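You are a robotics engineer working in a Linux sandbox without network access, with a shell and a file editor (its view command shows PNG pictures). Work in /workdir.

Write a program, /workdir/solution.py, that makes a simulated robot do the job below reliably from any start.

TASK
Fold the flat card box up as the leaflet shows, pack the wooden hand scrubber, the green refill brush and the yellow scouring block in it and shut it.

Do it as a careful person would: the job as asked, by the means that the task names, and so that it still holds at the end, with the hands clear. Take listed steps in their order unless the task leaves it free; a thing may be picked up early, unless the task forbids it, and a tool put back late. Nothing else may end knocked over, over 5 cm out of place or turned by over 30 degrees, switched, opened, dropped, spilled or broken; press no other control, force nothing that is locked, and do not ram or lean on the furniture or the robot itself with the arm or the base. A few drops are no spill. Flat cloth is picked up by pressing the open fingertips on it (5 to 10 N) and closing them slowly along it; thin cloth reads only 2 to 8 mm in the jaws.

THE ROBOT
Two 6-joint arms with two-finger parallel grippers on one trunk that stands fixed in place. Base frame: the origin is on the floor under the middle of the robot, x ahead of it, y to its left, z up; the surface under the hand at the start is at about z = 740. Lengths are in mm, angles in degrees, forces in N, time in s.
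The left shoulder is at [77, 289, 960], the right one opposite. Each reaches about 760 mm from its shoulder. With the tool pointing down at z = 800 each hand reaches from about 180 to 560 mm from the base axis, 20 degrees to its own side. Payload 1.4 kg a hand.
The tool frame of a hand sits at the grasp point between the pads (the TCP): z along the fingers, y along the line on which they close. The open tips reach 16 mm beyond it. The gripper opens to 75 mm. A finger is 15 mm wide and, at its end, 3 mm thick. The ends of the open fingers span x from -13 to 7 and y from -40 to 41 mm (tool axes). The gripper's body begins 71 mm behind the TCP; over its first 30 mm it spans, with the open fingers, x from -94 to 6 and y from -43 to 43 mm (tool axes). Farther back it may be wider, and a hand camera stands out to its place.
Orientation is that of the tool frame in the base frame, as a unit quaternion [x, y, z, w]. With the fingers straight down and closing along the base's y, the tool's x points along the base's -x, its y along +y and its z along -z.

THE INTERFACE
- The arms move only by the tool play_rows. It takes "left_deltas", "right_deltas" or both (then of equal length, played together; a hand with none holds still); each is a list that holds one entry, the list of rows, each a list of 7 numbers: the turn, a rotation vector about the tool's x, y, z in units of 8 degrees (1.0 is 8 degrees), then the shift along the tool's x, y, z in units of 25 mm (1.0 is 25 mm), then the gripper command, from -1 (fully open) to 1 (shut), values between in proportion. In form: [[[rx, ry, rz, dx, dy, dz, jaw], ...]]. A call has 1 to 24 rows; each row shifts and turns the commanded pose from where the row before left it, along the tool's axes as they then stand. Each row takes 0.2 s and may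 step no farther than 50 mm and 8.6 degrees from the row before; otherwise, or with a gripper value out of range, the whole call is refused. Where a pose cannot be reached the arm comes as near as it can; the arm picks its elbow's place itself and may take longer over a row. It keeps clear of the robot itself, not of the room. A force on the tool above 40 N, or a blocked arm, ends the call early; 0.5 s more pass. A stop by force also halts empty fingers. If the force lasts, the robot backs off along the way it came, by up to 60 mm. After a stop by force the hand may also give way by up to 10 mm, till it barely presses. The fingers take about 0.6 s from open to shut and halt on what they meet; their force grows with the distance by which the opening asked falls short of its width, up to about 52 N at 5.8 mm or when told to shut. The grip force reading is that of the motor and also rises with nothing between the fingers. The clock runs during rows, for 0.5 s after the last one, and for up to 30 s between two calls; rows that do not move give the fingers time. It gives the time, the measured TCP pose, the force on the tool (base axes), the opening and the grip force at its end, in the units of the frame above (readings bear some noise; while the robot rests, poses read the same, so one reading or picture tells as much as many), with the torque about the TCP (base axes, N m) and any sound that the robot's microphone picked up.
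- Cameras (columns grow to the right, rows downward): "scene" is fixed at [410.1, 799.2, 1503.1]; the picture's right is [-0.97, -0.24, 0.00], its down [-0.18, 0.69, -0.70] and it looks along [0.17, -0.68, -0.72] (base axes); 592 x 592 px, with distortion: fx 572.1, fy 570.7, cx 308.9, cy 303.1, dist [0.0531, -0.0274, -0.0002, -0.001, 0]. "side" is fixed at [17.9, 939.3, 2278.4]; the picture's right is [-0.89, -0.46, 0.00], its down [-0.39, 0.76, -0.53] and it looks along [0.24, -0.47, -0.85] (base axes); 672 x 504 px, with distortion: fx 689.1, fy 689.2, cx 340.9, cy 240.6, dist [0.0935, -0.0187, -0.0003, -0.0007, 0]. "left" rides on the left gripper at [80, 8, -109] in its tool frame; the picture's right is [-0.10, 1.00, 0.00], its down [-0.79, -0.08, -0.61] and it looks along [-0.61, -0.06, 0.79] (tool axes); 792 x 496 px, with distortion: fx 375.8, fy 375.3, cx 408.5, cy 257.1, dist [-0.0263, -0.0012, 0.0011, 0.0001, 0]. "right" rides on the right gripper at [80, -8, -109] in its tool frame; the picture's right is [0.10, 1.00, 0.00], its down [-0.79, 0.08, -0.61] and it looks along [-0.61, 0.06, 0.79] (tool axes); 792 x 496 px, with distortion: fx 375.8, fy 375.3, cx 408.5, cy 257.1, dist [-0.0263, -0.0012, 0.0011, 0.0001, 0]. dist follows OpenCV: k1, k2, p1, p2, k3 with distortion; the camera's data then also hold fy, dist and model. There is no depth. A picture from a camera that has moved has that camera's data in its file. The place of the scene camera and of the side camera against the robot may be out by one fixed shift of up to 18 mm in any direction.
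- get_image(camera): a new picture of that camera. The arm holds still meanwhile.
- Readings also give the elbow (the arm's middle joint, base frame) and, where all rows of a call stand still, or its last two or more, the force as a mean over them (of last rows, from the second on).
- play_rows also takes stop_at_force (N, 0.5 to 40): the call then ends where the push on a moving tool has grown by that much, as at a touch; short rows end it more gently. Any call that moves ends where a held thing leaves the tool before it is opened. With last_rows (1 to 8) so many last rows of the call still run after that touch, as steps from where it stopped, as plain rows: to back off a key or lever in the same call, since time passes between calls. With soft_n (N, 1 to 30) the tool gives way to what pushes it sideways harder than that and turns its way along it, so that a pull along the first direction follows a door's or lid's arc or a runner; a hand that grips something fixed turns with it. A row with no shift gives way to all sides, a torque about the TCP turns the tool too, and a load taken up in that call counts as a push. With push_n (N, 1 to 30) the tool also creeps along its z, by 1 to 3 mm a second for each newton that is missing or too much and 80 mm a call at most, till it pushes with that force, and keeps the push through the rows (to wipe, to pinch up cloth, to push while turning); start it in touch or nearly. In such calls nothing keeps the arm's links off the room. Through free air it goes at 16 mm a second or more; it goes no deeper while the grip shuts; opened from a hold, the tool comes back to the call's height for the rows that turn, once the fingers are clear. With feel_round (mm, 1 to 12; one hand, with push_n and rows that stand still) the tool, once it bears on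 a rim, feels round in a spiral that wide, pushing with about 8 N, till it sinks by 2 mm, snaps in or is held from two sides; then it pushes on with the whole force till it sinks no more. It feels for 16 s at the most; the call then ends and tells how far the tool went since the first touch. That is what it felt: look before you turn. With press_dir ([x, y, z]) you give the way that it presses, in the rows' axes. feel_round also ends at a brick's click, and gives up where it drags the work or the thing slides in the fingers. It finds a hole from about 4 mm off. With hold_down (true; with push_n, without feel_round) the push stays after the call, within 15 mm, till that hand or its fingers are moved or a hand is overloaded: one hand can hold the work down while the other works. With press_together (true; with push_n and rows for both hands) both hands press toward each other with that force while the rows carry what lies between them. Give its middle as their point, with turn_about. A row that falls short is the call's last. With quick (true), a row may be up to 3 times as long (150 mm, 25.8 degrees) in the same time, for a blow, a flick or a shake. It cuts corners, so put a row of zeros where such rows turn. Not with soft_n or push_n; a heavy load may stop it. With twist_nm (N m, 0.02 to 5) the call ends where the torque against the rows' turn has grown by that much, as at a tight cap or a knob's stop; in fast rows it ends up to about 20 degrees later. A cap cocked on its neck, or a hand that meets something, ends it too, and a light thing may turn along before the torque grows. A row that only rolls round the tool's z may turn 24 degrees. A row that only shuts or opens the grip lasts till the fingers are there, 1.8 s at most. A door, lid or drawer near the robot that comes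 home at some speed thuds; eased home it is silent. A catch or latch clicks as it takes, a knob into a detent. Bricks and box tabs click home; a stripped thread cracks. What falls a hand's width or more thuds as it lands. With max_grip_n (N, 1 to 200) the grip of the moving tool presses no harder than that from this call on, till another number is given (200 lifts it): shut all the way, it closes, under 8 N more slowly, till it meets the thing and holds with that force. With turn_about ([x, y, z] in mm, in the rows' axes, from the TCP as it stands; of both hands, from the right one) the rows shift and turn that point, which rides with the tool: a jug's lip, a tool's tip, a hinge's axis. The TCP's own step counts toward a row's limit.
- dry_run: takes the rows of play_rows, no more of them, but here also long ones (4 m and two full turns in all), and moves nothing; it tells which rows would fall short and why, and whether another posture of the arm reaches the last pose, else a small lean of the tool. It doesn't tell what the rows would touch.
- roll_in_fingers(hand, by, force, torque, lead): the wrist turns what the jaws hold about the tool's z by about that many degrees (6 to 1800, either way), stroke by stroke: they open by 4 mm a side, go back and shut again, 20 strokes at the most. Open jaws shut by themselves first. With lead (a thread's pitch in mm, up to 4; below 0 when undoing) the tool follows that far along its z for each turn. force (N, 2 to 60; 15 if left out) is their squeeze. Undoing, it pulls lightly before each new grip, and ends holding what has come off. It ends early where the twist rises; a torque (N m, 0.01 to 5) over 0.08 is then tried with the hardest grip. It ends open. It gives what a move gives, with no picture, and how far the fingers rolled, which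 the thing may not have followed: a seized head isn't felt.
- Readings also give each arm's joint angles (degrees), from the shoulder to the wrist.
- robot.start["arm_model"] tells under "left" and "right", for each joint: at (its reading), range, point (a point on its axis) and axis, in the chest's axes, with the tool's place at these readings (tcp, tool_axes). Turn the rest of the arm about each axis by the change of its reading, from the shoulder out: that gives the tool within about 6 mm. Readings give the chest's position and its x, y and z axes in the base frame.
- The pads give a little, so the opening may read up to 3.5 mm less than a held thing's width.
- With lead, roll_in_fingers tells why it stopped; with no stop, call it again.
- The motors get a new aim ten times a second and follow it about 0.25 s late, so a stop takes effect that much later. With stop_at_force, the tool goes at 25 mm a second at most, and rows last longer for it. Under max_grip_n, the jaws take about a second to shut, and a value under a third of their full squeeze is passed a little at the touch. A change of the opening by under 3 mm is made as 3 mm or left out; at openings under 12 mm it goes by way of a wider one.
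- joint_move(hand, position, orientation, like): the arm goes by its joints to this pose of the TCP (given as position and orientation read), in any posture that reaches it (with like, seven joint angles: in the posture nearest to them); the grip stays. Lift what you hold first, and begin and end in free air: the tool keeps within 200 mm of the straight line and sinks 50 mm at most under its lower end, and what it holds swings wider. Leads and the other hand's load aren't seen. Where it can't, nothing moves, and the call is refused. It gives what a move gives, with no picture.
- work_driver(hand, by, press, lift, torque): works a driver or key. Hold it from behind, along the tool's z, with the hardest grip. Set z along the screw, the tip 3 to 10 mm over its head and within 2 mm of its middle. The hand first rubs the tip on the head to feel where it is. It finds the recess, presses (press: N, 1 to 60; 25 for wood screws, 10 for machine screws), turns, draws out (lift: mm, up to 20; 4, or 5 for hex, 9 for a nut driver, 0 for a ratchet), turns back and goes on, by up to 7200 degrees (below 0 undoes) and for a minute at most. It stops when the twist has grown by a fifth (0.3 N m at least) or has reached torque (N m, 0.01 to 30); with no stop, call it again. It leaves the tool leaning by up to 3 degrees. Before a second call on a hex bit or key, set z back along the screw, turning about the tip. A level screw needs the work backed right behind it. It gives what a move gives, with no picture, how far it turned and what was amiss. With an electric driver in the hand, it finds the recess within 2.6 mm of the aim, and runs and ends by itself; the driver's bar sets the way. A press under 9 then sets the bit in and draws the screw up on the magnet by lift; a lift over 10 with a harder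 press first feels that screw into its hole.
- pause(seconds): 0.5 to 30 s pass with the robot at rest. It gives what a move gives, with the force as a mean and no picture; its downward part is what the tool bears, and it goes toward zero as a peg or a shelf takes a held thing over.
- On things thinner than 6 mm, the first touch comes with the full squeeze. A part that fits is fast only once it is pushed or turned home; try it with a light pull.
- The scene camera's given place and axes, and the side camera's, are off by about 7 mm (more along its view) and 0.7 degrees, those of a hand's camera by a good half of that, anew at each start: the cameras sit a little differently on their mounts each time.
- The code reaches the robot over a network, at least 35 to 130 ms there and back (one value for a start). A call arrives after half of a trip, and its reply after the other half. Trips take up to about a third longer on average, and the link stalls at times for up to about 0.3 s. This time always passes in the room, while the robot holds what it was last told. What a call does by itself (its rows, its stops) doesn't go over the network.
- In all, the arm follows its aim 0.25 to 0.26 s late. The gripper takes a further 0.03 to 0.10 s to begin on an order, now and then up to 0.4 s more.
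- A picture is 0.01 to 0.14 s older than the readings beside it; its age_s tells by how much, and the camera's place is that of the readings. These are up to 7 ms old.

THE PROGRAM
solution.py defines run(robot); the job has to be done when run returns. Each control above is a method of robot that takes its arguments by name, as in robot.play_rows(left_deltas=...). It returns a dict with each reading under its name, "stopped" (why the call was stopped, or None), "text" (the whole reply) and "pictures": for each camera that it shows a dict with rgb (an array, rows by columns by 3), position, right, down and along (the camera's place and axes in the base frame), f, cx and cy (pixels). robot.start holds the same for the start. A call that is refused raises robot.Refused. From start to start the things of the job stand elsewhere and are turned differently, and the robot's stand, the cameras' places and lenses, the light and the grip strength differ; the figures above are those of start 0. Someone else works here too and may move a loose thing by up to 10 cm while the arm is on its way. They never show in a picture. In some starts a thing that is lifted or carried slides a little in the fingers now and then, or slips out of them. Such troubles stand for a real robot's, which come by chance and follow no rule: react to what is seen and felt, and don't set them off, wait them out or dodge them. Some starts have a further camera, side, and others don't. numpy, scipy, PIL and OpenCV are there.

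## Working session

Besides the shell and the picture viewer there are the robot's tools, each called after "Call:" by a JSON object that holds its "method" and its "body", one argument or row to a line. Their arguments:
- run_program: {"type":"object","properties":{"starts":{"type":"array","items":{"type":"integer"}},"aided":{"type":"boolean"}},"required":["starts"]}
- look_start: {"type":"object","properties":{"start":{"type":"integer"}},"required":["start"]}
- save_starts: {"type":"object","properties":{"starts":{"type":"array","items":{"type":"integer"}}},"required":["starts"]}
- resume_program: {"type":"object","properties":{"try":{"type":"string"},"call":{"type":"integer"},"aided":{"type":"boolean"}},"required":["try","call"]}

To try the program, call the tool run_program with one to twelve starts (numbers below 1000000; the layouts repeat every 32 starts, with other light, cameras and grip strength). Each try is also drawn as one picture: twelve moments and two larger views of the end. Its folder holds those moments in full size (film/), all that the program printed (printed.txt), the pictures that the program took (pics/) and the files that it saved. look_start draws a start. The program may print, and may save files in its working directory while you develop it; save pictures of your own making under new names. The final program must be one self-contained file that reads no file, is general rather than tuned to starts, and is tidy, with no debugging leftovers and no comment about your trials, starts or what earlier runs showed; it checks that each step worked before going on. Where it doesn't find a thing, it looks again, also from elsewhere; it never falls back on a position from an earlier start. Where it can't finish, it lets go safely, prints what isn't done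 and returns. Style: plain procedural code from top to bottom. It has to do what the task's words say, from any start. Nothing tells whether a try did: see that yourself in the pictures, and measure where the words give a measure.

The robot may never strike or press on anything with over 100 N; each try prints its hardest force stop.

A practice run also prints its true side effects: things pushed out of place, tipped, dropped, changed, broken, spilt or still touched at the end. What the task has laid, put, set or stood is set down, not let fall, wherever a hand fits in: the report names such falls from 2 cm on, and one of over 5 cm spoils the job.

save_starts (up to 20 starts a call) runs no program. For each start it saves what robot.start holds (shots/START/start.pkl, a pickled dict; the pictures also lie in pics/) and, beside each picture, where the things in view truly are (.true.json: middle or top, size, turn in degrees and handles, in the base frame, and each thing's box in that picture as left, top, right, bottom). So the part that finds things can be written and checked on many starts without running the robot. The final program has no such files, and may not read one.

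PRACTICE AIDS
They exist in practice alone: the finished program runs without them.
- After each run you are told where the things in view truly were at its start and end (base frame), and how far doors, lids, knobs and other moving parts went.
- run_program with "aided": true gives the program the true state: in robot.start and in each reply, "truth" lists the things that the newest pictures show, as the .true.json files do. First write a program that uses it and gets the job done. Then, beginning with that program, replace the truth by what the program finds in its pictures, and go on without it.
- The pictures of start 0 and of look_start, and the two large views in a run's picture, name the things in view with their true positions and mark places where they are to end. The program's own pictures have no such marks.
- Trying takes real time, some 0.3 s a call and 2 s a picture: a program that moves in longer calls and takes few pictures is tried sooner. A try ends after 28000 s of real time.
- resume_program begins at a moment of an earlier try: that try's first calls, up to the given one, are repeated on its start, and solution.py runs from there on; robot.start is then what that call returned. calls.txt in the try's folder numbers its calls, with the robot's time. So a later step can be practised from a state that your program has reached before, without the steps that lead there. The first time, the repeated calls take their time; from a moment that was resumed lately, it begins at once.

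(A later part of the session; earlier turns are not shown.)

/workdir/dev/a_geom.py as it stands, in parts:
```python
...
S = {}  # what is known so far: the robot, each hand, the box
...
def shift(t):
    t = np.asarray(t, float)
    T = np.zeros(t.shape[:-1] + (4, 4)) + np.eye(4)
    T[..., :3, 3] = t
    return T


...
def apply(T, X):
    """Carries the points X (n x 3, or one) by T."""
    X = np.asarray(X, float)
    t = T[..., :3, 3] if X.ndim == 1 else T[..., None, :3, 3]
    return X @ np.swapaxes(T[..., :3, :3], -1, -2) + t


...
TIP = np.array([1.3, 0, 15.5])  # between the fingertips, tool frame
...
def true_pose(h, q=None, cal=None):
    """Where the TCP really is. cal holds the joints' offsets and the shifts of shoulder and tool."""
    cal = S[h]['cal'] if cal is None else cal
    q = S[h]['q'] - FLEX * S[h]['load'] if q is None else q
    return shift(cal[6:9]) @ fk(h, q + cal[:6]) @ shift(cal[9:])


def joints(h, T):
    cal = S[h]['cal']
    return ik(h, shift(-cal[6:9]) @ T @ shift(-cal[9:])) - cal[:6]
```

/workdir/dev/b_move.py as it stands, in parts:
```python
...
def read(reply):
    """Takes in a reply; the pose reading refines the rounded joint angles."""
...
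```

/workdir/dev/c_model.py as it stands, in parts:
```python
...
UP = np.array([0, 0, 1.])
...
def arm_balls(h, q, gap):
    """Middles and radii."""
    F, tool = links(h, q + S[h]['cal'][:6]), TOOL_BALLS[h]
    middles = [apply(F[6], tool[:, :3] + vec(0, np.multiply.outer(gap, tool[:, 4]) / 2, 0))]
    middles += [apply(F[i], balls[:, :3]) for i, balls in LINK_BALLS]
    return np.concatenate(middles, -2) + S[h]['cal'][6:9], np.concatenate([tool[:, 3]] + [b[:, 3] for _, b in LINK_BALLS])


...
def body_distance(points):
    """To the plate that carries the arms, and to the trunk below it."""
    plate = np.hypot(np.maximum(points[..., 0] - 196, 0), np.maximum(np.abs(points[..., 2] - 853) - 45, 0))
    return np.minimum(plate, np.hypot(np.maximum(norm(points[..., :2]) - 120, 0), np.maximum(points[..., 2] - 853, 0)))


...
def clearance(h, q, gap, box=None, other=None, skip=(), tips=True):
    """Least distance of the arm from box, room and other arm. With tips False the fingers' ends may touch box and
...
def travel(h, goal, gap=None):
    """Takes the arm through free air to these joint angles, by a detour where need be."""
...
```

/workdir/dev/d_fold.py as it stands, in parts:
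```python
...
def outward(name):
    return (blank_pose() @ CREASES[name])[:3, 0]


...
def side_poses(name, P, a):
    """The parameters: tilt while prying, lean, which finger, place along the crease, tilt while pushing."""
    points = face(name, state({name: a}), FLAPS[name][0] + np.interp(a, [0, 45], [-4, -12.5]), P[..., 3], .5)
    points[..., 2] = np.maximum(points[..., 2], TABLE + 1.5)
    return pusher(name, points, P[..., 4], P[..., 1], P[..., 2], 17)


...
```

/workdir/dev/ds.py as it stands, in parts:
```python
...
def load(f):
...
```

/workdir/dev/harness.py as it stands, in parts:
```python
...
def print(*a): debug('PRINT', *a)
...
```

```bash
cd /workdir/runs; ls | tail -30; cat 055_start12/log.txt | cut -c1-260 | sed -n 1,140p
```

```text
036_start12
037_start12
038_start12
039_start12
040_start12
041_start12
042_start12
043_start12
044_start12
045_start12
046_start12
047_start12
048_start12
049_start12
050_start12
051_start12
052_start12
053_start1
053_start12
053_start8
054_start1
054_start12
054_start8
055_start0
055_start1
055_start10
055_start12
055_start8
055_start9
056_start1
blank 293 [368, 110, -96]
  cal view left 107 125 [1.5 1.1 0.8 0.2 0.3 0.1] mount 1.0
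  cal view left 34 57 [1.8 1.  0.2 0.3 0.5 0.2] mount 0.95
  cal view left 69 75 [1.  1.  0.6 0.3 0.3 0.2] mount 1.0
  cal view right 114 121 [1.7 0.7 0.9 0.2 0.4 0.1] mount 0.97
  cal view right 52 70 [1.3 2.2 1.1 0.8 0.4 0.1] mount 0.98
  cal view right 80 80 [0.7 0.5 1.  0.2 0.3 0.2] mount 0.98
  cal view right 88 96 [1.  1.1 1.7 0.3 0.3 0.1] mount 0.78
  cal view right 95 100 [1.1 0.6 0.4 0.2 0.3 0.1] mount 0.93
  cal view right 82 90 [0.9 0.9 0.6 0.2 0.3 0.2] mount 1.0
  cal view right 109 125 [0.9 0.5 0.4 0.2 0.2 0.1] mount 0.95
  cal view left 93 111 [0.9 0.8 0.6 0.2 0.2 0.1] mount 0.98
  cal view left 89 96 [1.6 0.5 0.4 0.2 0.4 0.1] mount 0.98
  cal view left 84 92 [1.1 1.4 0.6 0.2 0.3 0.3] mount 1.0
  cal view left 117 143 [1.  0.5 0.6 0.2 0.1 0.1] mount 0.77
cal [-0.4  0.2  1.  -5.  -0.7  3.1 -8.6  2.1  5.7 -0.6  0.1 -0.7] [-0.9 -0.3  0.6  0.9 -1.4 -0.   8.6 -2.1 -1.9  0.1  0.7 -0.1] 13 [2.  1.7 1.  3.2 1.6 1.3 1.6 1.  0.7 1.4 3.7 1.6 1.1]
spot yellow scouring block 0 0
spot yellow scouring block 0.99 [ 378.7 -173.5]
spot green refill brush 0.94 [ 395.7 -256.1]
spot wooden hand scrubber 0.96 [ 409.1 -339.2]
CHECKPOINT 0 101.0 real 113 cpu 20
== left side 151 left [ 8.   0.   0.5 -0.3 38.1] -0.35
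  #1 glance right 82/84 at 374 120 -96 err [4.3 0.9 0. ]
    holds tip [15.7 37.2  6.6] F [ 4.  1. 27.]
  #2 glance left 77/86 at 374 120 -96 err [3.7 0.6 0.3]
    table tip [-154.8    1.3   -0.8] F [-0.  3.  9.]
    bears tip [-149.6    1.    -1. ] F [-11.   2.   4.]
    pried err [4.  0.2 0.1] LS=19 tip [-167.5    0.9   39.7] F [ 1. -1. -0.]
    table tip [-157.7    3.3    0.3] F [-0. -4.  6.]
    bears tip [-133.    -5.9    2. ] F [-2. -1.  0.]
 [5 3.0N r37] [25 1.8N r42] [39 2.3N r42] [53 3.1N r42] [65 3.7N r42] [83 4.1N r41] [103 3.5N r41] [122 3.2N r41] [137 3.9N r41] [143 7.1N r42] [146 9.2N r42] [147 10.6N r42] [151 11.0N r41]    over err [ 3.8 -0.6 -0.1] LS=153 LF=-50 LB=-50 tip [-61.1   0.6  2
  #5 look 0.94 at 374 121 -95 err [4.2 0.6 0.1] LS=89 LF=-23 LB=-24
== right side 151 right [ 7.9 -0.1 -0.1  0.3 38. ] -0.52
  #6 glance left 78/86 at 376 119 -96 err [ 5.4 -1.3 -0.1]
    holds tip [-19.4  56.1   5.8] F [-5. -1. 26.]
  #7 glance right 71/77 at 375 120 -96 err [ 4.7 -0.7 -0.2]
    table tip [154.1   0.1   0.1] F [-2.  1. 10.]
    bears tip [152.3  -1.9  -0.2] F [15. -4.  3.]
    pried err [ 4.7 -0.1  0. ] RS=10 tip [166.3  -1.   35.4] F [-5.  3. -1.]
    table tip [156.8  -0.3   0.5] F [ 3. -4.  8.]
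    bears tip [143.2   1.3   2.7] F [ 5. -4.  2.]
 [4 3.0N r47] [21 3.1N r45] [34 3.8N r44] [50 4.1N r42] [68 4.1N r41] [86 4.1N r40] [105 3.7N r41] [124 3.4N r41] [138 5.4N r42] [144 7.9N r42] [147 9.7N r42] [149 10.7N r42]    over err [5.  1.6 0.4] RS=151 RF=-43 RB=-43 tip [61.5  1.3 23.6] F [10. -3. 11.]
  #10 look 0.93 at 373 118 -96 err [ 3.3 -0.3  0.1] LS=89 RS=87 LF=-23 RF=-21 LB=-23 RB=-20
CHECKPOINT 1 276.7 real 364 cpu 27
== left back ear 160 left [  5.2  28.2  49.7  10.5  -8.4 -42.2] -0.38
  #11 glance right 92/98 at 372 120 -96 err [ 2.4  1.7 -0.2]
    holds tip [38.1 15.5  3.3] F [ 1.  0. 24.]
  #12 glance left 82/95 at 374 120 -96 err [ 4.4  2.6 -0.1]
 [-9 0.1N] [25 0.1N] [58 0.3N] [92 0.6N] [126 0.2N] [160 0.3N]    over err [ 4.3  2.6 -0.1] LS=83 LB=160 tip [-75.4  28.8   5.7] F [ 1. -0. -1.]
  #14 look 0.83 at 374 117 -96 err [ 4.8 -1.1 -0.2] LS=82 RS=88 LF=-24 RF=-20 LB=89 RB=-20
== left front ear 160 left [ -8.3  25.7  92.8 -17.1 -25.8 -30. ] -0.94
  #15 glance right 104/107 at 373 119 -96 err [ 3.9  0.5 -0.1]
    holds tip [15.3 72.4  8.5] F [ 3. -2. 24.]
  #16 glance left 54/56 at 371 117 -96 err [ 1.6 -0.8 -0.3]
 [-10 0.0N] [24 0.3N] [58 0.3N] [92 1.0N]PRINT the left hand is far off its path
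  #17 look 0.90 at 375 118 -96 err [ 4.9 -1.4 -0.4] LS=90 RS=86 LF=49 RF=-20 LB=91(87) RB=-19
== left front ear 160 left [ -9.7  27.4  95.5 -26.5 -29.1 -41.1] -0.87
  #18 glance right 98/107 at 374 119 -96 err [ 4.6 -0.2  0.1]
    holds tip [27.2 65.1  7.7] F [ 3. -1. 26.]
  #19 glance left 54/54 at 374 117 -96 err [ 4.  -2.4 -0.5]
  ODD None stopped in row 2 (left hand): the force on the tool passed its limit at 59 N (the readings are from after the stop); the commanded pose is now the measured one []
PRINT the left arm was held up
  #20 look 0.87 at 375 117 -96 err [ 4.6 -1.9 -0.3] LS=89 RS=86 LF=49(51) RF=-20 LB=90(87) RB=-19
== left front ear 160 left [  8.3  33.6  84.1 -38.5 -18.8 -29.9] -0.83
  #21 glance right 107/122 at 375 117 -96 err [ 4.1 -1.4  0.2]
    holds tip [39.7 31.9  7.5] F [ 3. -2. 24.]
  #22 glance left 44/57 at 375 117 -96 err [ 4.1 -1.5  0.2]
 [51 0.1N] [72 0.4N] [94 1.6N]PRINT the left hand is far off its path
  #23 look 0.85 at 377 118 -96 err [ 5.9 -0.7 -0.2] LS=85 RS=85 LF=49 RF=-21 LB=90(87) RB=-20
== left front ear 160 left [ 10.   39.2 113.7 -34.7 -19.  -49.5] -0.71
  #24 glance right 109/118 at 375 119 -96 err [ 4.  -0.3  0.2]
    holds tip [34.9 19.5  7.6] F [ 3. -1. 24.]
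  #25 glance left 23/32 at 374 117 -97 err [ 3.7 -1.4 -0.4]
 [51 0.1N] [73 0.4N] [95 0.6N] [116 2.9N]PRINT the left hand is far off its path
  #26 look 0.87 at 376 118 -96 err [ 5.3 -1.4 -0.2] LS=84 RS=86 LF=59 RF=-21 LB=89 RB=-20
== left front ear 160 left [ -1.7  35.3  94.8 -27.4 -24.6 -28.6] -0.75
  #27 glance right 103/124 at 375 118 -96 err [ 4.2 -1.1  0.1]
    holds tip [44.9 84.6  7.8] F [ 3. -2. 24.]
  #28 glance left 44/48 at 374 116 -97 err [ 3.1 -3.4 -0.4]
 [59 0.0N] [79 0.0N] [99 1.2N] [120 4.4N]PRINT the left hand is far off its path
  #29 look 0.89 at 376 118 -97 err [ 3.8 -1.5 -0.3] LS=86 RS=86 LF=58(60) RF=-21 LB=90(87) RB=-20
== left front ear 160 left [  7.8  32.7  84.1 -37.  -17.1 -25.5] -0.77
  #30 glance right 115/118 at 376 120 -96 err [ 3.7 -0.1  0.1]
    holds tip [20.  15.1  7.4] F [ 1. -0. 26.]
  #31 glance left 46/49 at 376 118 -96 err [ 3.8 -1.3  0.1]
 [58 0.0N] [79 0.3N] [99 1.8N]  ODD None stopped in row 6 (left hand): the force on the tool passed its limit at 44 N (the readings are from after the stop); the commanded pose is now the measured one []
PRINT the left arm was held up
  #32 look 0.87 at 377 119 -97 err [ 5.3 -0.8 -0.2] LS=85 RS=87 LF=59 RF=-21 LB=90(87) RB=-19
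== left front ear 160 left [ -3.1  26.5  89.2 -27.8 -20.7 -35.8] -0.84
  #33 glance right 100/108 at 376 121 -96 err [ 3.7  0.6 -0.1]
    holds tip [25.9 24.   7.4] F [ 3. -1. 24.]
  #34 glance left 56/57 at 376 117 -97 err [ 3.8 -2.7 -0.3]
 [59 0.0N] [79 0.3N] [99 1.8N]PRINT the left hand is far off its path
  #35 look 0.84 at 378 119 -97 err [ 5.3 -1.3 -0.3] LS=88 RS=87 LF=58(60) RF=-21 LB=89(87) RB=-20
== left front ear 160 left [  2.1  37.9 101.4 -32.6 -20.6 -40.6] -0.58
  #36 glance right 104/108 at 376 120 -96 err [3.9 0.4 0. ]
    holds tip [32.9  6.7  5.5] F [ 2. -1. 25.]
  #37 glance left 40/46 at 377 119 -97 err [ 4.6 -0.9  0. ]
 [58 0.1N] [78 0.0N] [99 1.0N] [119 4.1N]PRINT the left hand is far off its path
  #38 look 0.83 at 378 119 -97 err [ 5.2 -1.4 -0.2] LS=86 RS=86 LF=60 RF=-20 LB=89 RB=-20
== left front ear 160 left [  2.5  33.2 112.8 -33.4 -23.6 -66.6] -0.81
  #39 glance right 103/113 at 376 121 -96 err [3.1 0.5 0.2]
    holds tip [ 2.7 32.2  8.9] F [ 2. -1. 25.]
  #40 glance left 37/42 at 376 119 -97 err [ 3.5 -1.6 -0. ]
 [60 0.1N] [80 0.0N] [100 1.5N]PRINT the left hand is far off its path
  #41 look 0.83 at 378 120 -97 err [ 5.1 -1.3 -0.2] LS=86 RS=86 LF=60 RF=-19 LB=89(87) RB=-20
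PRINT the left front ear and the right front ear and the right back ear could not be folded. Not done: folding the ears in, setting the sides upright, rolling the front wall, folding the back wall, folding the wings in, laying the tray down, folding the flap i
```

```bash
cd /workdir/runs; cat 055_start9/log.txt | cut -c1-230 | sed -n 20,150p
```

```text
spot green refill brush 0.91 [ 401.9 -103.9]
spot wooden hand scrubber 0.93 [481.8 -93.1]
CHECKPOINT 0 106.6 real 118 cpu 19
== left side 151 left [ 8.   0.   0.5 -0.3 38.1] -0.42
  #1 glance right 43/80 at 380 197 -87 err [9.5 1.3 0.4]
    holds tip [ 16.6 -24.9   9. ] F [ 4. -3. 27.]
  #2 glance left 53/73 at 380 196 -87 err [ 9.6 -0.4  0.2]
    table tip [-154.5    3.5    0.7] F [ 1. -2.  9.]
    bears tip [-151.8    1.6    1.3] F [-10.   1.   5.]
    pried err [ 9.5 -0.4  0.3] LS=20 tip [-166.4   -3.4   37.3] F [ 1. -5.  1.]
    table tip [-157.8    4.4    2.7] F [-1. -2.  8.]
    bears tip [-134.1   -8.8    5.5] F [-2. -0. -0.]
 [7 3.0N r38] [28 1.7N r42] [43 1.9N r39] [54 2.8N r39] [67 3.7N r39] [83 4.4N r38] [102 4.1N r41] [120 2.9N r41] [136 3.6N r41] [144 6.8N r41] [146 8.7N r41] [148 10.1N r41] [154 9.6N r41]    over err [ 9.3 -1.5  0.2] LS=155 LF=-
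  #5 look 0.82 at 381 199 -87 err [9.6 2.  0.2] LS=90 LF=-26 LB=-27
== right side 151 right [ 8.1  0.1 -0.4  0.9 38. ] -0.45
  #6 glance left 76/86 at 381 198 -87 err [9.4 0.1 0.1]
    holds tip [-14.4  54.2   6.9] F [-5.  0. 27.]
  #7 glance right 60/76 at 380 198 -88 err [ 8.6  0.9 -0.1]
    table tip [156.3   0.1   1.1] F [-3.  4.  8.]
    bears tip [150.4  -3.3   0.8] F [15. -5.  2.]
    pried err [8.3 1.2 0.1] RS=20 tip [167.5   0.   35.2] F [-5.  5. -1.]
    table tip [158.1   0.2   0.8] F [ 4. -5.  7.]
    bears tip [133.8  -1.9   6.9] F [ 3. -5. -0.]
 [12 3.0N r38] [33 2.6N r42] [47 2.9N r40] [54 3.8N r40] [69 4.8N r39] [87 4.7N r40] [106 4.5N r40] [125 4.2N r41] [139 5.8N r42] [142 8.0N r42] [145 9.5N r42] [145 10.7N r43] [149 11.6N r43] [155 10.7N r42]    over err [8.3 2.5 0
  #10 look 0.87 at 379 196 -88 err [7.4 1.3 0.2] LS=91 RS=91 LF=-26 RF=-34 LB=-28 RB=-35
CHECKPOINT 1 300.1 real 391 cpu 27
== left back ear 160 left [ -2.9  32.8  54.1   6.5  -6.5 -48. ] -0.43
  #11 glance right 54/90 at 382 196 -88 err [10.2  1.   0.4]
    holds tip [ 37.4 -42.9   5.8] F [ 4. -3. 25.]
  #12 glance left 71/79 at 382 196 -88 err [10.6  1.9  0.4]
 [-13 0.0N] [22 0.9N] [56 0.5N] [91 0.9N] [125 0.7N] [160 0.5N]    over err [10.6  1.8  0.4] LS=82 LB=159 tip [-74.9  29.6   5.9] F [ 0.  5. -2.]
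  #14 look 0.86 at 380 196 -88 err [8.7 0.6 0.2] LS=81 RS=91 LF=-29 RF=-34 LB=89(87) RB=-34
  in place right front ear -1.07
  place [405 140 -87] -1.0
  place [ 425  140 -103] -0.71
  route [380.4 196.  -87.9] [ 425  140 -103] [1.5 7.3 8.8] [18. 21. 21. 21. 21. 18. 18. 22. 22. 25. 28. 18.]
  carry left right side [30.  -0.2 -0.1 -0.5] 2 -0.0
  #15 glance left 71/86 at 380 194 -88 err [ 8.7 -1.1 -0.2]
 [0N 2.0] [0N 2.0]    led tip [95.1  0.4 32.6] F [ 1.  5. -1.]
  #16 look 0.86 at 426 144 -103 err [ 7.3  2.1 -0. ] LS=82 RS=88 LF=-25 RF=-35 LB=88 RB=-33
== left front ear 160 left [-10.6  32.4  60.2 -27.  -25.2   2. ] -0.84
  #17 glance right 115/141 at 429 144 -103 err [ 9.3  1.1 -0.3]
    holds tip [27.8 43.2  9.1] F [ 6. -3. 25.]
  #18 glance left 116/128 at 430 144 -103 err [11.1  1.3  0.1]
 [-11 0.0N] [23 0.0N] [57 0.7N] [92 1.5N]PRINT the left hand is far off its path
  #19 look 0.84 at 427 145 -103 err [7.2 1.9 0.1] LS=90 RS=88 LF=49 RF=-35 LB=89 RB=-33
== left front ear 160 left [ -7.2  36.4  83.  -27.7 -23.6 -26.3] -0.8
  #20 glance right 119/127 at 428 144 -102 err [8.6 1.  0.4]
    holds tip [21.6 71.8  8.8] F [ 4. -2. 26.]
  #21 glance left 68/74 at 429 146 -103 err [8.6 2.2 0.4]
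 [51 0.3N] [73 0.1N] [94 0.6N] [116 2.0N]PRINT the left hand is far off its path
  #22 look 0.84 at 431 144 -103 err [ 9.5 -0.6 -0. ] LS=88 RS=88 LF=61(64) RF=-33 LB=90(86) RB=-34
== left front ear 160 left [ -0.6  34.9  78.3 -29.6 -21.1  -5.8] -0.74
  #23 glance right 125/137 at 431 145 -103 err [9.3 0.4 0.2]
    holds tip [35.6 66.7  7.5] F [ 3. -2. 27.]
  #24 glance left 64/73 at 431 146 -102 err [9.5 1.3 0.4]
 [61 0.1N] [81 0.5N] [101 0.7N] [120 2.0N] [140 5.2N] [160 2.8N]    over err [ 5.7 -0.5  1.5] LS=70 LF=166 LB=86 tip [-84.3 -34.    8.8] F [0. 1. 1.]
  #26 look 0.80 at 434 149 -104 err [8.2 2.3 0.2] LS=74 RS=89 LF=90(95) RF=-34 LB=89 RB=-33
== right front ear 160 right [ -0.9 -45.  124.7 -22.8   5.7  27.2] -0.54
  #27 glance left 87/124 at 436 148 -104 err [ 9.7  0.5 -0.2]
    holds tip [-29.6   5.8   6.9] F [-1. -3. 26.]
  #28 glance right 55/68 at 437 149 -104 err [11.1  2.2 -0.2]
 [-18 0.2N] [17 0.2N] [53 0.7N] [89 0.9N] [124 1.3N] [160 1.1N]    over err [11.2  2.3 -0.2] RS=82 LF=95 RF=159 tip [ 76.5 -31.4   8.7] F [ 4. -2.  1.]
  #30 look 0.91 at 436 148 -104 err [9.9 1.4 0. ] LS=74 RS=78(82) LF=91(95) RF=84(86) LB=88 RB=-33
  in place right back ear -1.59
  place [405 140 -87] -1.6
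  place [ 425  140 -103] -1.36
  place [425 100 -79] -1.58
  place [ 385  160 -103] -0.95
  route [ 435.7  148.4 -104.1] [ 385  160 -103] [0.3 0.  0.9] [21. 25. 27. 27. 27. 25. 25. 22. 21. 20. 18. 16.]
  carry left right side [30.   0.1 -0.  -0.5] 2 -0.0
  #31 glance left 92/103 at 435 149 -105 err [ 9.3  1.6 -0.5]
 [0N 2.0] [1N 2.0]    led tip [101.2  -1.1  31.3] F [-3. -4.  1.]
  #32 look 0.90 at 385 164 -103 err [8.3 1.1 0.1] LS=74 RS=77 LF=91(95) RF=84(86) LB=89(86) RB=-27
== right back ear 160 right [ -6.  -37.3 -10.2  -5.3   2.9 -18.9] -0.94
  #33 glance left 108/112 at 386 163 -103 err [ 8.9  0.2 -0.1]
    holds tip [-42.2 -17.5   5.1] F [-3. -2. 28.]
  #34 glance right 77/82 at 388 162 -103 err [10.7 -0.4  0.3]
 [-13 0.2N] [22 0.1N] [56 0.4N] [91 1.0N] [125 1.0N] [160 0.9N]    over err [10.7 -0.4  0.3] LF=95 RF=86 LB=86 RB=165 tip [81.1 29.2  6.7] F [-4.  3. -3.]
  #36 look 0.92 at 387 163 -103 err [9.2 1.2 0.1] LS=74 RS=72 LF=90(95) RF=84(86) LB=89(86) RB=96(92)
CHECKPOINT 2 755.9 real 964 cpu 74
== left side 93 left left side [30.  -0.1  0.2  0.5] -0.0
  #37 glance left 71/103 at 389 163 -103 err [11.4  1.1  0. ]
 [0N 2.0]    led tip [-92.9  -0.3  31.6] F [-1.  5. -1.]
  #38 look 0.88 at 383 163 -103 err [8.1 1.5 0.5] LS=91 RS=75 LF=90(95) RF=84(86) LB=90(86) RB=95(92)
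== right side 93 left right side [30.   0.3  0.1 -0.4] -0.0
  #39 glance left 94/103 at 384 160 -103 err [ 8.5 -1.   0.2]
 [1N 2.0]    led tip [94.7  1.8 32.7] F [1. 4. 1.]
  #40 look 0.87 at 380 164 -103 err [7.6 0.6 0.1] LS=92 RS=90 LF=91(95) RF=84(86) LB=90(86) RB=98(92)
CHECKPOINT 3 822.6 real 1034 cpu 77
  in place front wall -8.71
  place [380 160   0] -0.94
  route [ 379.5  163.7 -103.1] [380 160   0] [44.5 35.8  7.1] [18. 18. 40. 57. 64. 60. 45. 35. 27. 20. 18. 15.]
  carry left right side [30.   0.1 -0.  -0.4] 4 -0.0
  #41 glance left 71/84 at 382 163 -103 err [10.2  0.4  0. ]
 [0N 2.0] [1N 2.0] [1N 2.0] [1N 2.0] [1N 2.0] [1N 2.0] [2N 2.0]    led tip [97.6  0.6 32.5] F [2. 1. 3.]
  #42 look 0.89 at 380 157 0 err [ 9.7 -0.4  0.6] LS=89 RS=92 LF=90(94) RF=85 LB=84 RB=93
== front wall 0 right [  8.4   7.6  -0.2 -11.9] -1.01
  #43 glance left 61/64 at 380 159 0 err [9.1 1.  0.2]
    holds tip [-5.4 57.5  6.8] F [-1.  3. 27.]
  #44 glance right 61/65 at 379 159 0 err [8.8 1.4 0.4]
    table tip [ -10.8 -191.3    0.6] F [-1.  0. 11.]
    bears tip [ -15.5 -189.9   -0.1] F [ -5. -16.   2.]
    pried err [8.5 1.5 0.4] LF=94 WT=12 tip [ -13.6 -182.1   70.8] F [ 5.  3. -0.]
    k1 4N gap 0 tip [ -12.5 -170.    34.3] F [-2. -5.  1.]
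    k2 2N gap 0 err [8.2 1.7 0.4] LF=94 FW=34 WT=30 IW=8 tip [ -13.5 -137.8   68. ] F [ 0. -2. -3.]
    k3 2N gap 24 tip [ -12.6 -103.1   84.4] F [-5. -3.  1.]
    k4 1N gap 52 tip [-11.6 -80.8  80.9] F [-4. -4.  2.]
    k5 2N gap 55 tip [-11.3 -65.3  69.7] F [ 0. -1.  5.]
    k6 3N gap 55 tip [-11.4 -56.4  59.1] F [-4. -6.  6.]
    k7 5N gap 50 tip [-11.6 -56.3  45.8] F [-0. -3.  7.]
    k8 6N gap 37 tip [-12.4 -59.3  36.8] F [ -6. -10.   8.]
  ODD None stopped in row 7 (right hand): the held thing left the tool; the commanded pose is now the measured one []
    k9 9N gap 27 err [8.1 1.9 0.4] RF=91 FW=90 WT=98 IW=47 tip [-12.6 -64.6  31.6] F [ 3. -0.  9.]
    squeezed gap 16.6 err [8.1 1.2 0.4] RF=90 FW=89 WT=90 IW=72 tip [ -9.2 -69.7  35.7] F [3. 2. 0.]
    strip 10 gap 17.6 tip [-10.  -70.5  32.4] F [-1. -2. 13.]
    strip 20 gap 18.0 tip [ -7.8 -71.4  33.6] F [ 0.  1. 21.]
  ODD None stopped in row 5 (right hand): the held thing left the tool; the commanded pose is now the measured one []
    squeezed gap 14.4 err [7.9 2.1 0.5] RF=90 FW=90 WT=81 IW=84 tip [-10.4 -71.   34.6] F [3. 2. 1.]
    strip 10 gap 14.6 tip [ -9.7 -71.4  35.9] F [-3. -4. 14.]
    strip 20 gap 14.8 tip [ -8.  -72.7  37.5] F [-0. -2. 24.]
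    squeezed gap 13.6 err [7.6 2.4 0.3] RF=90 FW=90 WT=81 IW=84 tip [-10.4 -72.2  36.9] F [ 0. -0.  4.]
    strip 10 gap 14.0 tip [-10.  -72.1  38.9] F [ 3.  1. 15.]
    strip 20 gap 14.0 tip [ -9.4 -71.3  41. ] F [-2. -4. 23.]
  ODD None stopped in row 6 (right hand): the held thing left the tool; the commanded pose is now the measured one []
  #51 look 0.77 at 382 152 0 err [10.4 -3.8  0.4] LS=87(90) RS=94 LF=93(89) RF=82 LB=87 RB=89 FW=83(52) WT=90(58) IW=90(50)
== front wall 0 right [ 8.3  0.5 -0.4 -0.1] -0.17
  #52 glance left 47/91 at 380 154 -0 err [ 8.7 -2.  -0.4]
    holds tip [-7.5 50.9  4.3] F [-3.  0. 28.]
  #53 glance right 52/69 at 381 156 -0 err [9.3 0.7 0.2]
    table tip [  -2.  -193.7    3.7] F [-1. -1.  9.]
```

```bash
cd /workdir/runs; ls 055_start12 | head -80 | tr '\n' ' '; echo; grep -n -i "stop" 055_start12/calls.txt | head; sed -n 1,5p 055_start12/calls.txt | cut -c1-300; grep -n "ODD" 055_start*/log.txt | grep -v "held thing" | cut -c1-220; cat ../dev/x1.py; cat ../dev/ds.py ../dev/off.py ../dev/mock2.py
```

```text
calls.txt ck_0.pkl ck_1.pkl film film.png log.txt pics printed.txt s003_pried.png s004_over.png s008_pried.png s009_over.png s013_over.png solution.py v001.pkl v002.pkl v005.pkl v006.pkl v007.pkl v010.pkl v011.pkl v012.pkl v014.pkl v015.pkl v016.pkl v017.pkl v018.pkl v019.pkl v020.pkl v021.pkl v022.pkl v023.pkl v024.pkl v025.pkl v026.pkl v027.pkl v028.pkl v029.pkl v030.pkl v031.pkl v032.pkl v033.pkl v034.pkl v035.pkl v036.pkl v037.pkl v038.pkl v039.pkl v040.pkl v041.pkl 
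1 12.1 s play_rows
2 15.5 s play_rows
3 15.6 s get_image
4 20.0 s play_rows
5 20.1 s get_image
055_start0/log.txt:85: [44 0.0N] [67 0.4N] [90 1.3N] [113 4.3N]  ODD None stopped in row 6 (left hand): the force on the tool passed its limit at 44 N (the readings are from after the stop); the commanded pose is now the
055_start0/log.txt:173:  ODD thud None []
055_start1/log.txt:36:  ODD None stopped in row 3 (left hand): the force on the tool passed its limit at 48 N (the readings are from after the stop); the commanded pose is now the measured one []
055_start1/log.txt:46:  ODD None stopped in row 2 (left hand): the force on the tool passed its limit at 47 N (the readings are from after the stop); the commanded pose is now the measured one []
055_start1/log.txt:53:  ODD None stopped in row 4 (left hand): the force on the tool passed its limit at 68 N (the readings are from after the stop); the commanded pose is now the measured one []
055_start1/log.txt:60:  ODD None stopped in row 4 (left hand): the force on the tool passed its limit at 72 N (the readings are from after the stop); the commanded pose is now the measured one []
055_start1/log.txt:67:  ODD None stopped in row 4 (left hand): the force on the tool passed its limit at 55 N (the readings are from after the stop); the commanded pose is now the measured one []
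055_start1/log.txt:74:  ODD None stopped in row 2 (left hand): the force on the tool passed its limit at 48 N (the readings are from after the stop); the commanded pose is now the measured one []
055_start1/log.txt:81:  ODD None stopped in row 4 (left hand): the force on the tool passed its limit at 57 N (the readings are from after the stop); the commanded pose is now the measured one []
055_start1/log.txt:88:  ODD None stopped in row 4 (left hand): the force on the tool passed its limit at 60 N (the readings are from after the stop); the commanded pose is now the measured one []
055_start10/log.txt:62:  ODD None stopped in row 2 (left hand): the force on the tool passed its limit at 57 N (the readings are from after the stop); the commanded pose is now the measured one []
055_start10/log.txt:93: [38 1.9N]  ODD None stopped in row 3 (left hand): the force on the tool passed its limit at 47 N (the readings are from after the stop); the commanded pose is now the measured one []
055_start10/log.txt:100:  ODD None stopped in row 2 (left hand): the force on the tool passed its limit at 47 N (the readings are from after the stop); the commanded pose is now the measured one []
055_start12/log.txt:61:  ODD None stopped in row 2 (left hand): the force on the tool passed its limit at 59 N (the readings are from after the stop); the commanded pose is now the measured one []
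055_start12/log.txt:86: [58 0.0N] [79 0.3N] [99 1.8N]  ODD None stopped in row 6 (left hand): the force on the tool passed its limit at 44 N (the readings are from after the stop); the commanded pose is now the measured 
def run(robot):
    S.update(robot=robot, clicks=0, clutter=[], edge=0, loose=set(), unsure=[], seated=False, packed={})
    for h in HANDS: S[h] = dict(cal=np.zeros(12), load=np.zeros(6), gap=75)
    read(robot.start)
    for h in HANDS: S[h].update(command=S[h]['q'])
    S['box'] = dict(dict.fromkeys(['tip', *list(PANELS)[1:]], 0.), x=800., y=100., yaw=0.)
    park('right'); h = 'left'
    for tag, a, b, gap in (('10', [-17,11,146,29,46,-113], [-6.5,19.5,151,5,47,-98], 0), ('12', [-6,-7,160,20,73,80], [0,14,161,-4,74,86], 0), ('1', [33,-4,167,-17,102,108], [31,8,165,-28,101,107], 34)):
        a, b = np.array(a, float), np.array(b, float)
        for n in (14, 8, 5):
            try:
                travel(h, a, gap); debug(tag, n, 'start F', S['reply']['left_wrist_force'])
                if n == 14: show('at' + tag, None, cam='scene')
                follow(h, np.linspace(a, b, n + 1)[1:], tail=0); debug('   moving F', S['reply']['left_wrist_force'], 'lag', S[h]['q'] - b)
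                follow(h, np.linspace(b, a, 14)[1:]); debug('   back F', S['reply']['left_wrist_force'])
            except Setback as s: debug('   ', s, S[h]['q'], S['reply']['left_wrist_force'])
exec(open('/workdir/dev/off.py').read())
import glob
SHORT = {'left side':'LS','right side':'RS','left front ear':'LF','right front ear':'RF','left back ear':'LB','right back ear':'RB','front wall':'FW','wall top':'WT','inner wall':'IW','back wall':'BW','lid':'LID','lid flap':'FL','left lid wing':'LW','right lid wing':'RW'}
def load(f):
    d=pickle.load(open(f,'rb')); S.update(d['S']); S['clutter']=[]
    S['reply']={h+'_finger_gap':S[h]['gap'] for h in HANDS}
    V=[]
    for v in d['views']:
        v=dict(v,rgb=cv2.imdecode(v['png'],1)); V.append(make_view(v,v['pose']))
    now={n:d['truth']['flat card box '+n]['now'] for n in SHORT if 'flat card box '+n in d['truth']}
    return V,now,d
import pickle,sys,time,builtins
debug=lambda *a,**k:builtins.print(*a,**k)
show=debug_reply=debug_views=debug_box=checkpoint=lambda *a,**k:None
exec(''.join(open('/workdir/dev/'+f).read() for f in open('/workdir/dev/parts.txt').read().split()+['draw.py']))
np.set_printoptions(suppress=True,precision=1,linewidth=200)
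for h in HANDS: S[h]=dict(cal=np.zeros(12),q=np.array([-30,0,95,70,90,0.]),gap=0,load=np.zeros(6))
S.update(clutter=[],edge=0,clicks=0,loose=set(),unsure=[],reply={h+'_finger_gap':0 for h in HANDS})
FLAT={n:0. for n in PANELS if n!='base'}
S['box']=dict(x=400.,y=105.,yaw=-95.,tip=0.,**FLAT)
TRAY={**{n:90. for n in PANELS if 'side' in n or 'ear' in n},'front wall':90,'wall top':85,'inner wall':94}
# mock2.py RUN STEP : kinematic dry test of the steps after a checkpoint, every stroke assumed to work
import sys,os,time
sys.path.insert(0,'/workdir/dev')
from mock import Mock
os.makedirs('/tmp/mock',exist_ok=True); os.chdir('/tmp/mock')
g={}; exec(open('/workdir/solution.py').read(),g); S=g['S']
g['RESUME']=(sys.argv[1],int(sys.argv[2])); g['SHOWS']=0; g['STOP']=None
g['show']=lambda *a,**k:None; g['checkpoint']=lambda n:print('CHECK',n,'cpu %.0f'%time.process_time(),'rows',m.rows)
dbg=g['debug']; g['debug']=lambda *a,**k:None if k else dbg(*a)
m=Mock(int(sys.argv[1].split('start')[1]),g)
held=[0]
pr=m.play_rows
def play(**k):
    r=pr(**k)
    for h in g['HANDS']:
        if h+'_deltas' in k: r[h+'_finger_gap']=max(r[h+'_finger_gap'],held[0])
    return r
m.play_rows=play
def wrap(name,gap=0,after=None):
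    f=g[name]
    def w(*a,**k):
        held[0]=gap(*a) if callable(gap) else gap
        try: r=f(*a,**k)
        finally: held[0]=0
        if after: after(*a)
        return r
    g[name]=w
def look():
    S['loose'].update(n for names,_ in S['unsure'] for n in names); S['unsure']=[]
    for h in g['HANDS']: g['park'](h)
g['look']=look
g['approach']=lambda h,T,d,gap:g['travel'](h,g['joints'](h,g['stand_off'](h,T,d)),gap)
g['find_item']=lambda *a:[]; g['spot_item']=lambda *a:(0,None); g['take_view']=lambda h:None
wrap('lead',2); wrap('pack',lambda name,*a:g['ITEMS'][name][0])
wrap('fold_side',0,lambda name,*a:S['box'].update({name:88}))
wrap('fold_ear',0,lambda name,*a:S['box'].update({name:89,g['PANELS'][name][0]:74}))
wrap('seat_tabs',9,lambda *a:(S['box'].update(g['SEATED']),S.update(seated=True)))
g['run'](m)
```

```bash
cd /workdir/runs; cat 055_start1/log.txt | cut -c1-230 | sed -n 20,100p
```

```text
spot yellow scouring block 0.99 [ 295.9 -263.2]
spot green refill brush 0.93 [ 381.4 -245.5]
spot wooden hand scrubber 0.88 [ 463.5 -236.2]
CHECKPOINT 0 103.3 real 118 cpu 20
  in place right side -5.43
  place [470.  130.  -10.4] -0.42
  drag left [92.8 59.8 -0. ] [ 0.1 39.9 -1.7] -0.0
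  #1 glance left 45/56 at 375 70 -11 err [-6.4 -0.2 -0.5]
  #2 look 0.79 at 458 114 -9 err [-3.8 -0.4  0.3] 
== left side 151 left [ 7.6  2.1  0.9 -2.4 34.1] -0.39
  #3 glance right 97/114 at 456 113 -9 err [-5.9 -1.3 -0.1]
    holds tip [ -5.4 -56.    3.8] F [ 4. -2. 25.]
  #4 glance left 76/89 at 460 115 -9 err [-2.3  0.5 -0.1]
    table tip [-155.6    3.2    0.4] F [-0.  1. 14.]
    bears tip [-154.6    5.9   -0.6] F [-17.   2.   6.]
    pried err [-4.3  0.4  0.7]  tip [-165.5    3.3   36.4] F [ 4. -0. -1.]
  ODD None stopped in row 3 (left hand): the force on the tool passed its limit at 48 N (the readings are from after the stop); the commanded pose is now the measured one []
PRINT the left arm was held up
  #6 look 0.84 at 460 115 -10 err [-3.7  0.9  0.1] LF=-3(0)
== left side 151 left [ 7.9  0.9  0.8  0.2 34.7] -0.4
  #7 glance right 113/126 at 458 113 -10 err [-5.6 -1.3 -0.3]
    holds tip [ -7.1 -55.8   6.8] F [ 5. -1. 26.]
  #8 glance left 77/92 at 461 114 -10 err [-2.3  0.2 -0.1]
    table tip [-155.9    1.3    0.2] F [-2.  0. 12.]
    bears tip [-154.5    3.3   -0.7] F [-17.   1.   5.]
    pried err [-3.5  0.   0.3] LS=20 LF=0 tip [-165.9   -0.2   37.4] F [ 4. -1. -1.]
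  ODD None stopped in row 2 (left hand): the force on the tool passed its limit at 47 N (the readings are from after the stop); the commanded pose is now the measured one []
PRINT the left arm was held up
  #10 look 0.81 at 462 115 -10 err [-3.   0.6  0.2] LS=18 LF=-2 LB=1
== left side 151 left [ 8.3  0.9  0.1 -0.7 35.4] -0.39
  #11 glance right 108/125 at 460 113 -11 err [-4.6 -1.7 -0.3]
    holds tip [ 11.1 -56.2   6.3] F [ 3. -2. 26.]
  #12 glance left 82/99 at 463 114 -10 err [-2.  -0.7  0.1]
  ODD None stopped in row 4 (left hand): the force on the tool passed its limit at 68 N (the readings are from after the stop); the commanded pose is now the measured one []
PRINT the left arm was held up
  #13 look 0.85 at 462 116 -10 err [-3.   1.1  0.2] LS=18 LF=-2 LB=1
== left side 151 left [ 8.3  0.9  0.1 -0.7 35.4] -0.39
  #14 glance right 111/126 at 460 114 -11 err [-4.4 -1.2 -0.1]
    holds tip [ 12.9 -57.4   4.1] F [ 4. -3. 25.]
  #15 glance left 84/99 at 462 115 -10 err [-2.2 -0.   0. ]
  ODD None stopped in row 4 (left hand): the force on the tool passed its limit at 72 N (the readings are from after the stop); the commanded pose is now the measured one []
PRINT the left arm was held up
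  #16 look 0.84 at 462 117 -10 err [-3.2  0.8  0.1] LS=18 LF=-1
== left side 151 left [ 8.2  0.5  0.1 -0.8 35.3] -0.4
  #17 glance right 99/116 at 459 115 -11 err [-5.3 -1.  -0.3]
    holds tip [  9.8 -51.5   3.7] F [ 3. -1. 25.]
  #18 glance left 83/99 at 463 115 -10 err [-2.  -0.4  0.1]
  ODD None stopped in row 4 (left hand): the force on the tool passed its limit at 55 N (the readings are from after the stop); the commanded pose is now the measured one []
PRINT the left arm was held up
  #19 look 0.86 at 462 117 -10 err [-3.   0.9  0.2] LS=18 LF=-2 LB=1
== left side 151 left [ 8.3  0.9  0.1 -0.7 35.4] -0.39
  #20 glance right 105/126 at 460 115 -11 err [-4.8 -1.3 -0.1]
    holds tip [  9.6 -56.4   4.1] F [ 4. -1. 25.]
  #21 glance left 82/99 at 462 116 -10 err [-2.1  0.   0.2]
  ODD None stopped in row 2 (left hand): the force on the tool passed its limit at 48 N (the readings are from after the stop); the commanded pose is now the measured one []
PRINT the left arm was held up
  #22 look 0.85 at 461 117 -10 err [-3.3  1.2  0.2] LS=18 LF=-2 LB=1
== left side 151 left [ 8.4  0.5  0.1 -0.4 35.2] -0.42
  #23 glance right 104/122 at 459 115 -11 err [-5.1 -1.1 -0.1]
    holds tip [-15.4 -57.4   3.6] F [ 3. -3. 26.]
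  #24 glance left 84/100 at 462 116 -10 err [-2.4 -0.3  0.2]
  ODD None stopped in row 4 (left hand): the force on the tool passed its limit at 57 N (the readings are from after the stop); the commanded pose is now the measured one []
PRINT the left arm was held up
  #25 look 0.85 at 462 118 -10 err [-2.7  0.7  0.2] LS=18 LF=-2 LB=1
== left side 151 left [ 8.5  0.8  0.9  0.4 35.3] -0.39
  #26 glance right 96/123 at 459 116 -11 err [-5.  -1.2 -0.2]
    holds tip [ -1.9 -56.8   4.4] F [ 5. -2. 26.]
  #27 glance left 81/100 at 462 117 -10 err [-1.8 -0.5  0.1]
  ODD None stopped in row 4 (left hand): the force on the tool passed its limit at 60 N (the readings are from after the stop); the commanded pose is now the measured one []
PRINT the left arm was held up
  #28 look 0.84 at 461 118 -10 err [-3.1  0.9  0.2] LS=18 LF=-2
PRINT the left side and the right side could not be folded. Not done: folding the sides up, folding the ears in, setting the sides upright, rolling the front wall, folding the back wall, folding the wings in, laying the tray down,
```

```bash
cd /workdir/dev; cat > t9.py <<'EOF'
exec(open('/workdir/dev/ds.py').read())
V,now,d=load('/workdir/runs/055_start1/v012.pkl')
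ck=pickle.load(open('/workdir/runs/055_start1/ck_0.pkl','rb')); S['clutter']=ck['clutter']
S['reply']['left_finger_gap']=34
print(S['left']['q'],S['left']['cal'],S['box']['left side'])
h='left'; name='left side'; P=np.array([8.3,.9,.1,-.7,35.4]); out=outward(name)
def follow(h,path,*a,**k):
    for q in path:
        m,r=arm_balls(h,q,34); b=body_distance(m)-r
        print(q, 'clear %.0f body %.0f ball %d'%(clearance(h,q,34),b.min(),b.argmin()), m[b.argmin()], 'tip',apply(true_pose(h,q),TIP))
start = shift(4 * out) @ side_poses(name, P, 0)
travel(h, joints(h, shift(15 * out + 25 * UP) @ start), 34)
print('bear'); follow(h,[joints(h,shift(5*out+5*UP)@start),joints(h,start)])
EOF
OPENBLAS_NUM_THREADS=1 python3 t9.py; grep -n "" ../runs/055_start1/calls.txt | awk '{print}' | sed -n 100,175p | tr '\n' ';' | cut -c1-2500
```

```text
[ 32.8  -3.6 166.8 -17.1 102.1 108.4] [-0.1 -0.3  0.9 -0.4 -0.1 -0.3  0.2  0.9  1.2 -0.6 -0.7  0.1] 18.095987831504118
[ 33.4  -1.2 165.2 -18.6 103.1 109.2] clear -6 body -6 ball 58 [207.5  70.1 900.1] tip [307.5 138.8 798.2]
[ 33.2   2.  162.8 -21.  104.2 110. ] clear 10 body 10 ball 58 [223.4  62.9 900.9] tip [324.6 133.  801.1]
[ 30.1   5.  160.  -24.5 103.9 109.8] clear 34 body 34 ball 52 [253.8 194.8 928.7] tip [354.  134.1 810.1]
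[ 26.1   5.8 159.  -27.  102.1 108.4] clear 44 body 44 ball 53 [247.  207.6 953.2] tip [373.1 144.2 817.6]
[ 25.2   6.4 161.7 -28.4  99.9 106.6] clear 32 body 32 ball 53 [238.3 215.9 945.3] tip [357.3 149.8 804.6]
[ 28.4   7.4 164.  -28.1 100.2 106.6] clear 15 body 15 ball 53 [222.2 211.9 936.1] tip [329.6 144.5 786.9]
[ 30.8   8.2 165.4 -27.8 100.7 106.8] clear -1 body -1 ball 58 [212.8  74.6 880.5] tip [311.6 141.7 776.3]
bear
[ 29.8  18.2 163.8 -36.4 100.1 106. ] clear -2 body -2 ball 53 [221.6 207.1 910.7] tip [321.4 139.9 756.3]
[ 29.3  20.8 162.8 -38.   99.8 105.6] clear 0 body 0 ball 53 [226.5 206.2 905.7] tip [326.4 138.9 751.3]
100:100 217.4 s play_rows;101:101 217.5 s get_image;102:102 219.7 s play_rows;103:103 220.7 s play_rows;104:104 222.7 s play_rows;105:105 223.8 s play_rows;106:106 224.8 s play_rows;107:107 230.6 s play_rows;108:108 232.0 s play_rows;109:109 232.1 s get_image;110:110 235.7 s play_rows;111:111 237.1 s play_rows;112:112 238.1 s play_rows;113:113 239.1 s play_rows;114:114 240.3 s play_rows;115:115 242.1 s play_rows;116:116 245.7 s play_rows;117:117 245.7 s get_image;118:118 249.7 s play_rows;119:119 251.1 s play_rows;120:120 252.1 s play_rows;121:121 253.2 s play_rows;122:122 254.0 s joint_move;123:123 254.8 s joint_move;124:124 256.0 s play_rows;125:125 257.8 s play_rows;126:126 259.0 s play_rows;127:127 260.8 s play_rows;128:128 264.5 s play_rows;129:129 270.2 s play_rows;130:130 271.7 s play_rows;131:131 271.8 s get_image;132:132 271.9 s get_image;133:133 278.4 s play_rows;134:134 278.5 s get_image;135:135 280.6 s play_rows;136:136 281.6 s play_rows;137:137 282.6 s play_rows;138:138 283.6 s play_rows;139:139 284.6 s play_rows;140:140 286.7 s play_rows;141:141 287.9 s play_rows;142:142 288.9 s play_rows;143:143 294.6 s play_rows;144:144 295.8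 s play_rows;145:145 295.9 s get_image;146:146 298.6 s play_rows;147:147 299.9 s play_rows;148:148 300.7 s joint_move;149:149 301.5 s joint_move;150:150 302.7 s play_rows;151:151 304.7 s play_rows;152:152 305.9 s play_rows;153:153 307.7 s play_rows;154:154 310.8 s play_rows;155:155 316.5 s play_rows;156:156 317.9 s play_rows;157:157 317.9 s get_image;158:158 318.0 s get_image;159:159 323.4 s play_rows;160:160 323.5 s get_image;161:161 325.6 s play_rows;162:162 326.6 s play_rows;163:163 328.8 s play_rows;164:164 330.0 s play_rows;165:165 331.0 s play_rows;166:166 336.8 s play_rows;167:167 338.1 s play_rows;168:168 338.2 s get_image;169:169 340.9 s play_rows;170:170 342.2 s play_rows;171:171 343.0 s joint_move;172:172 343.8 s joint_move;173:173 344.9 s play_rows;174:174 346.9 s play_rows;175:175 348.1 s play_rows;
```

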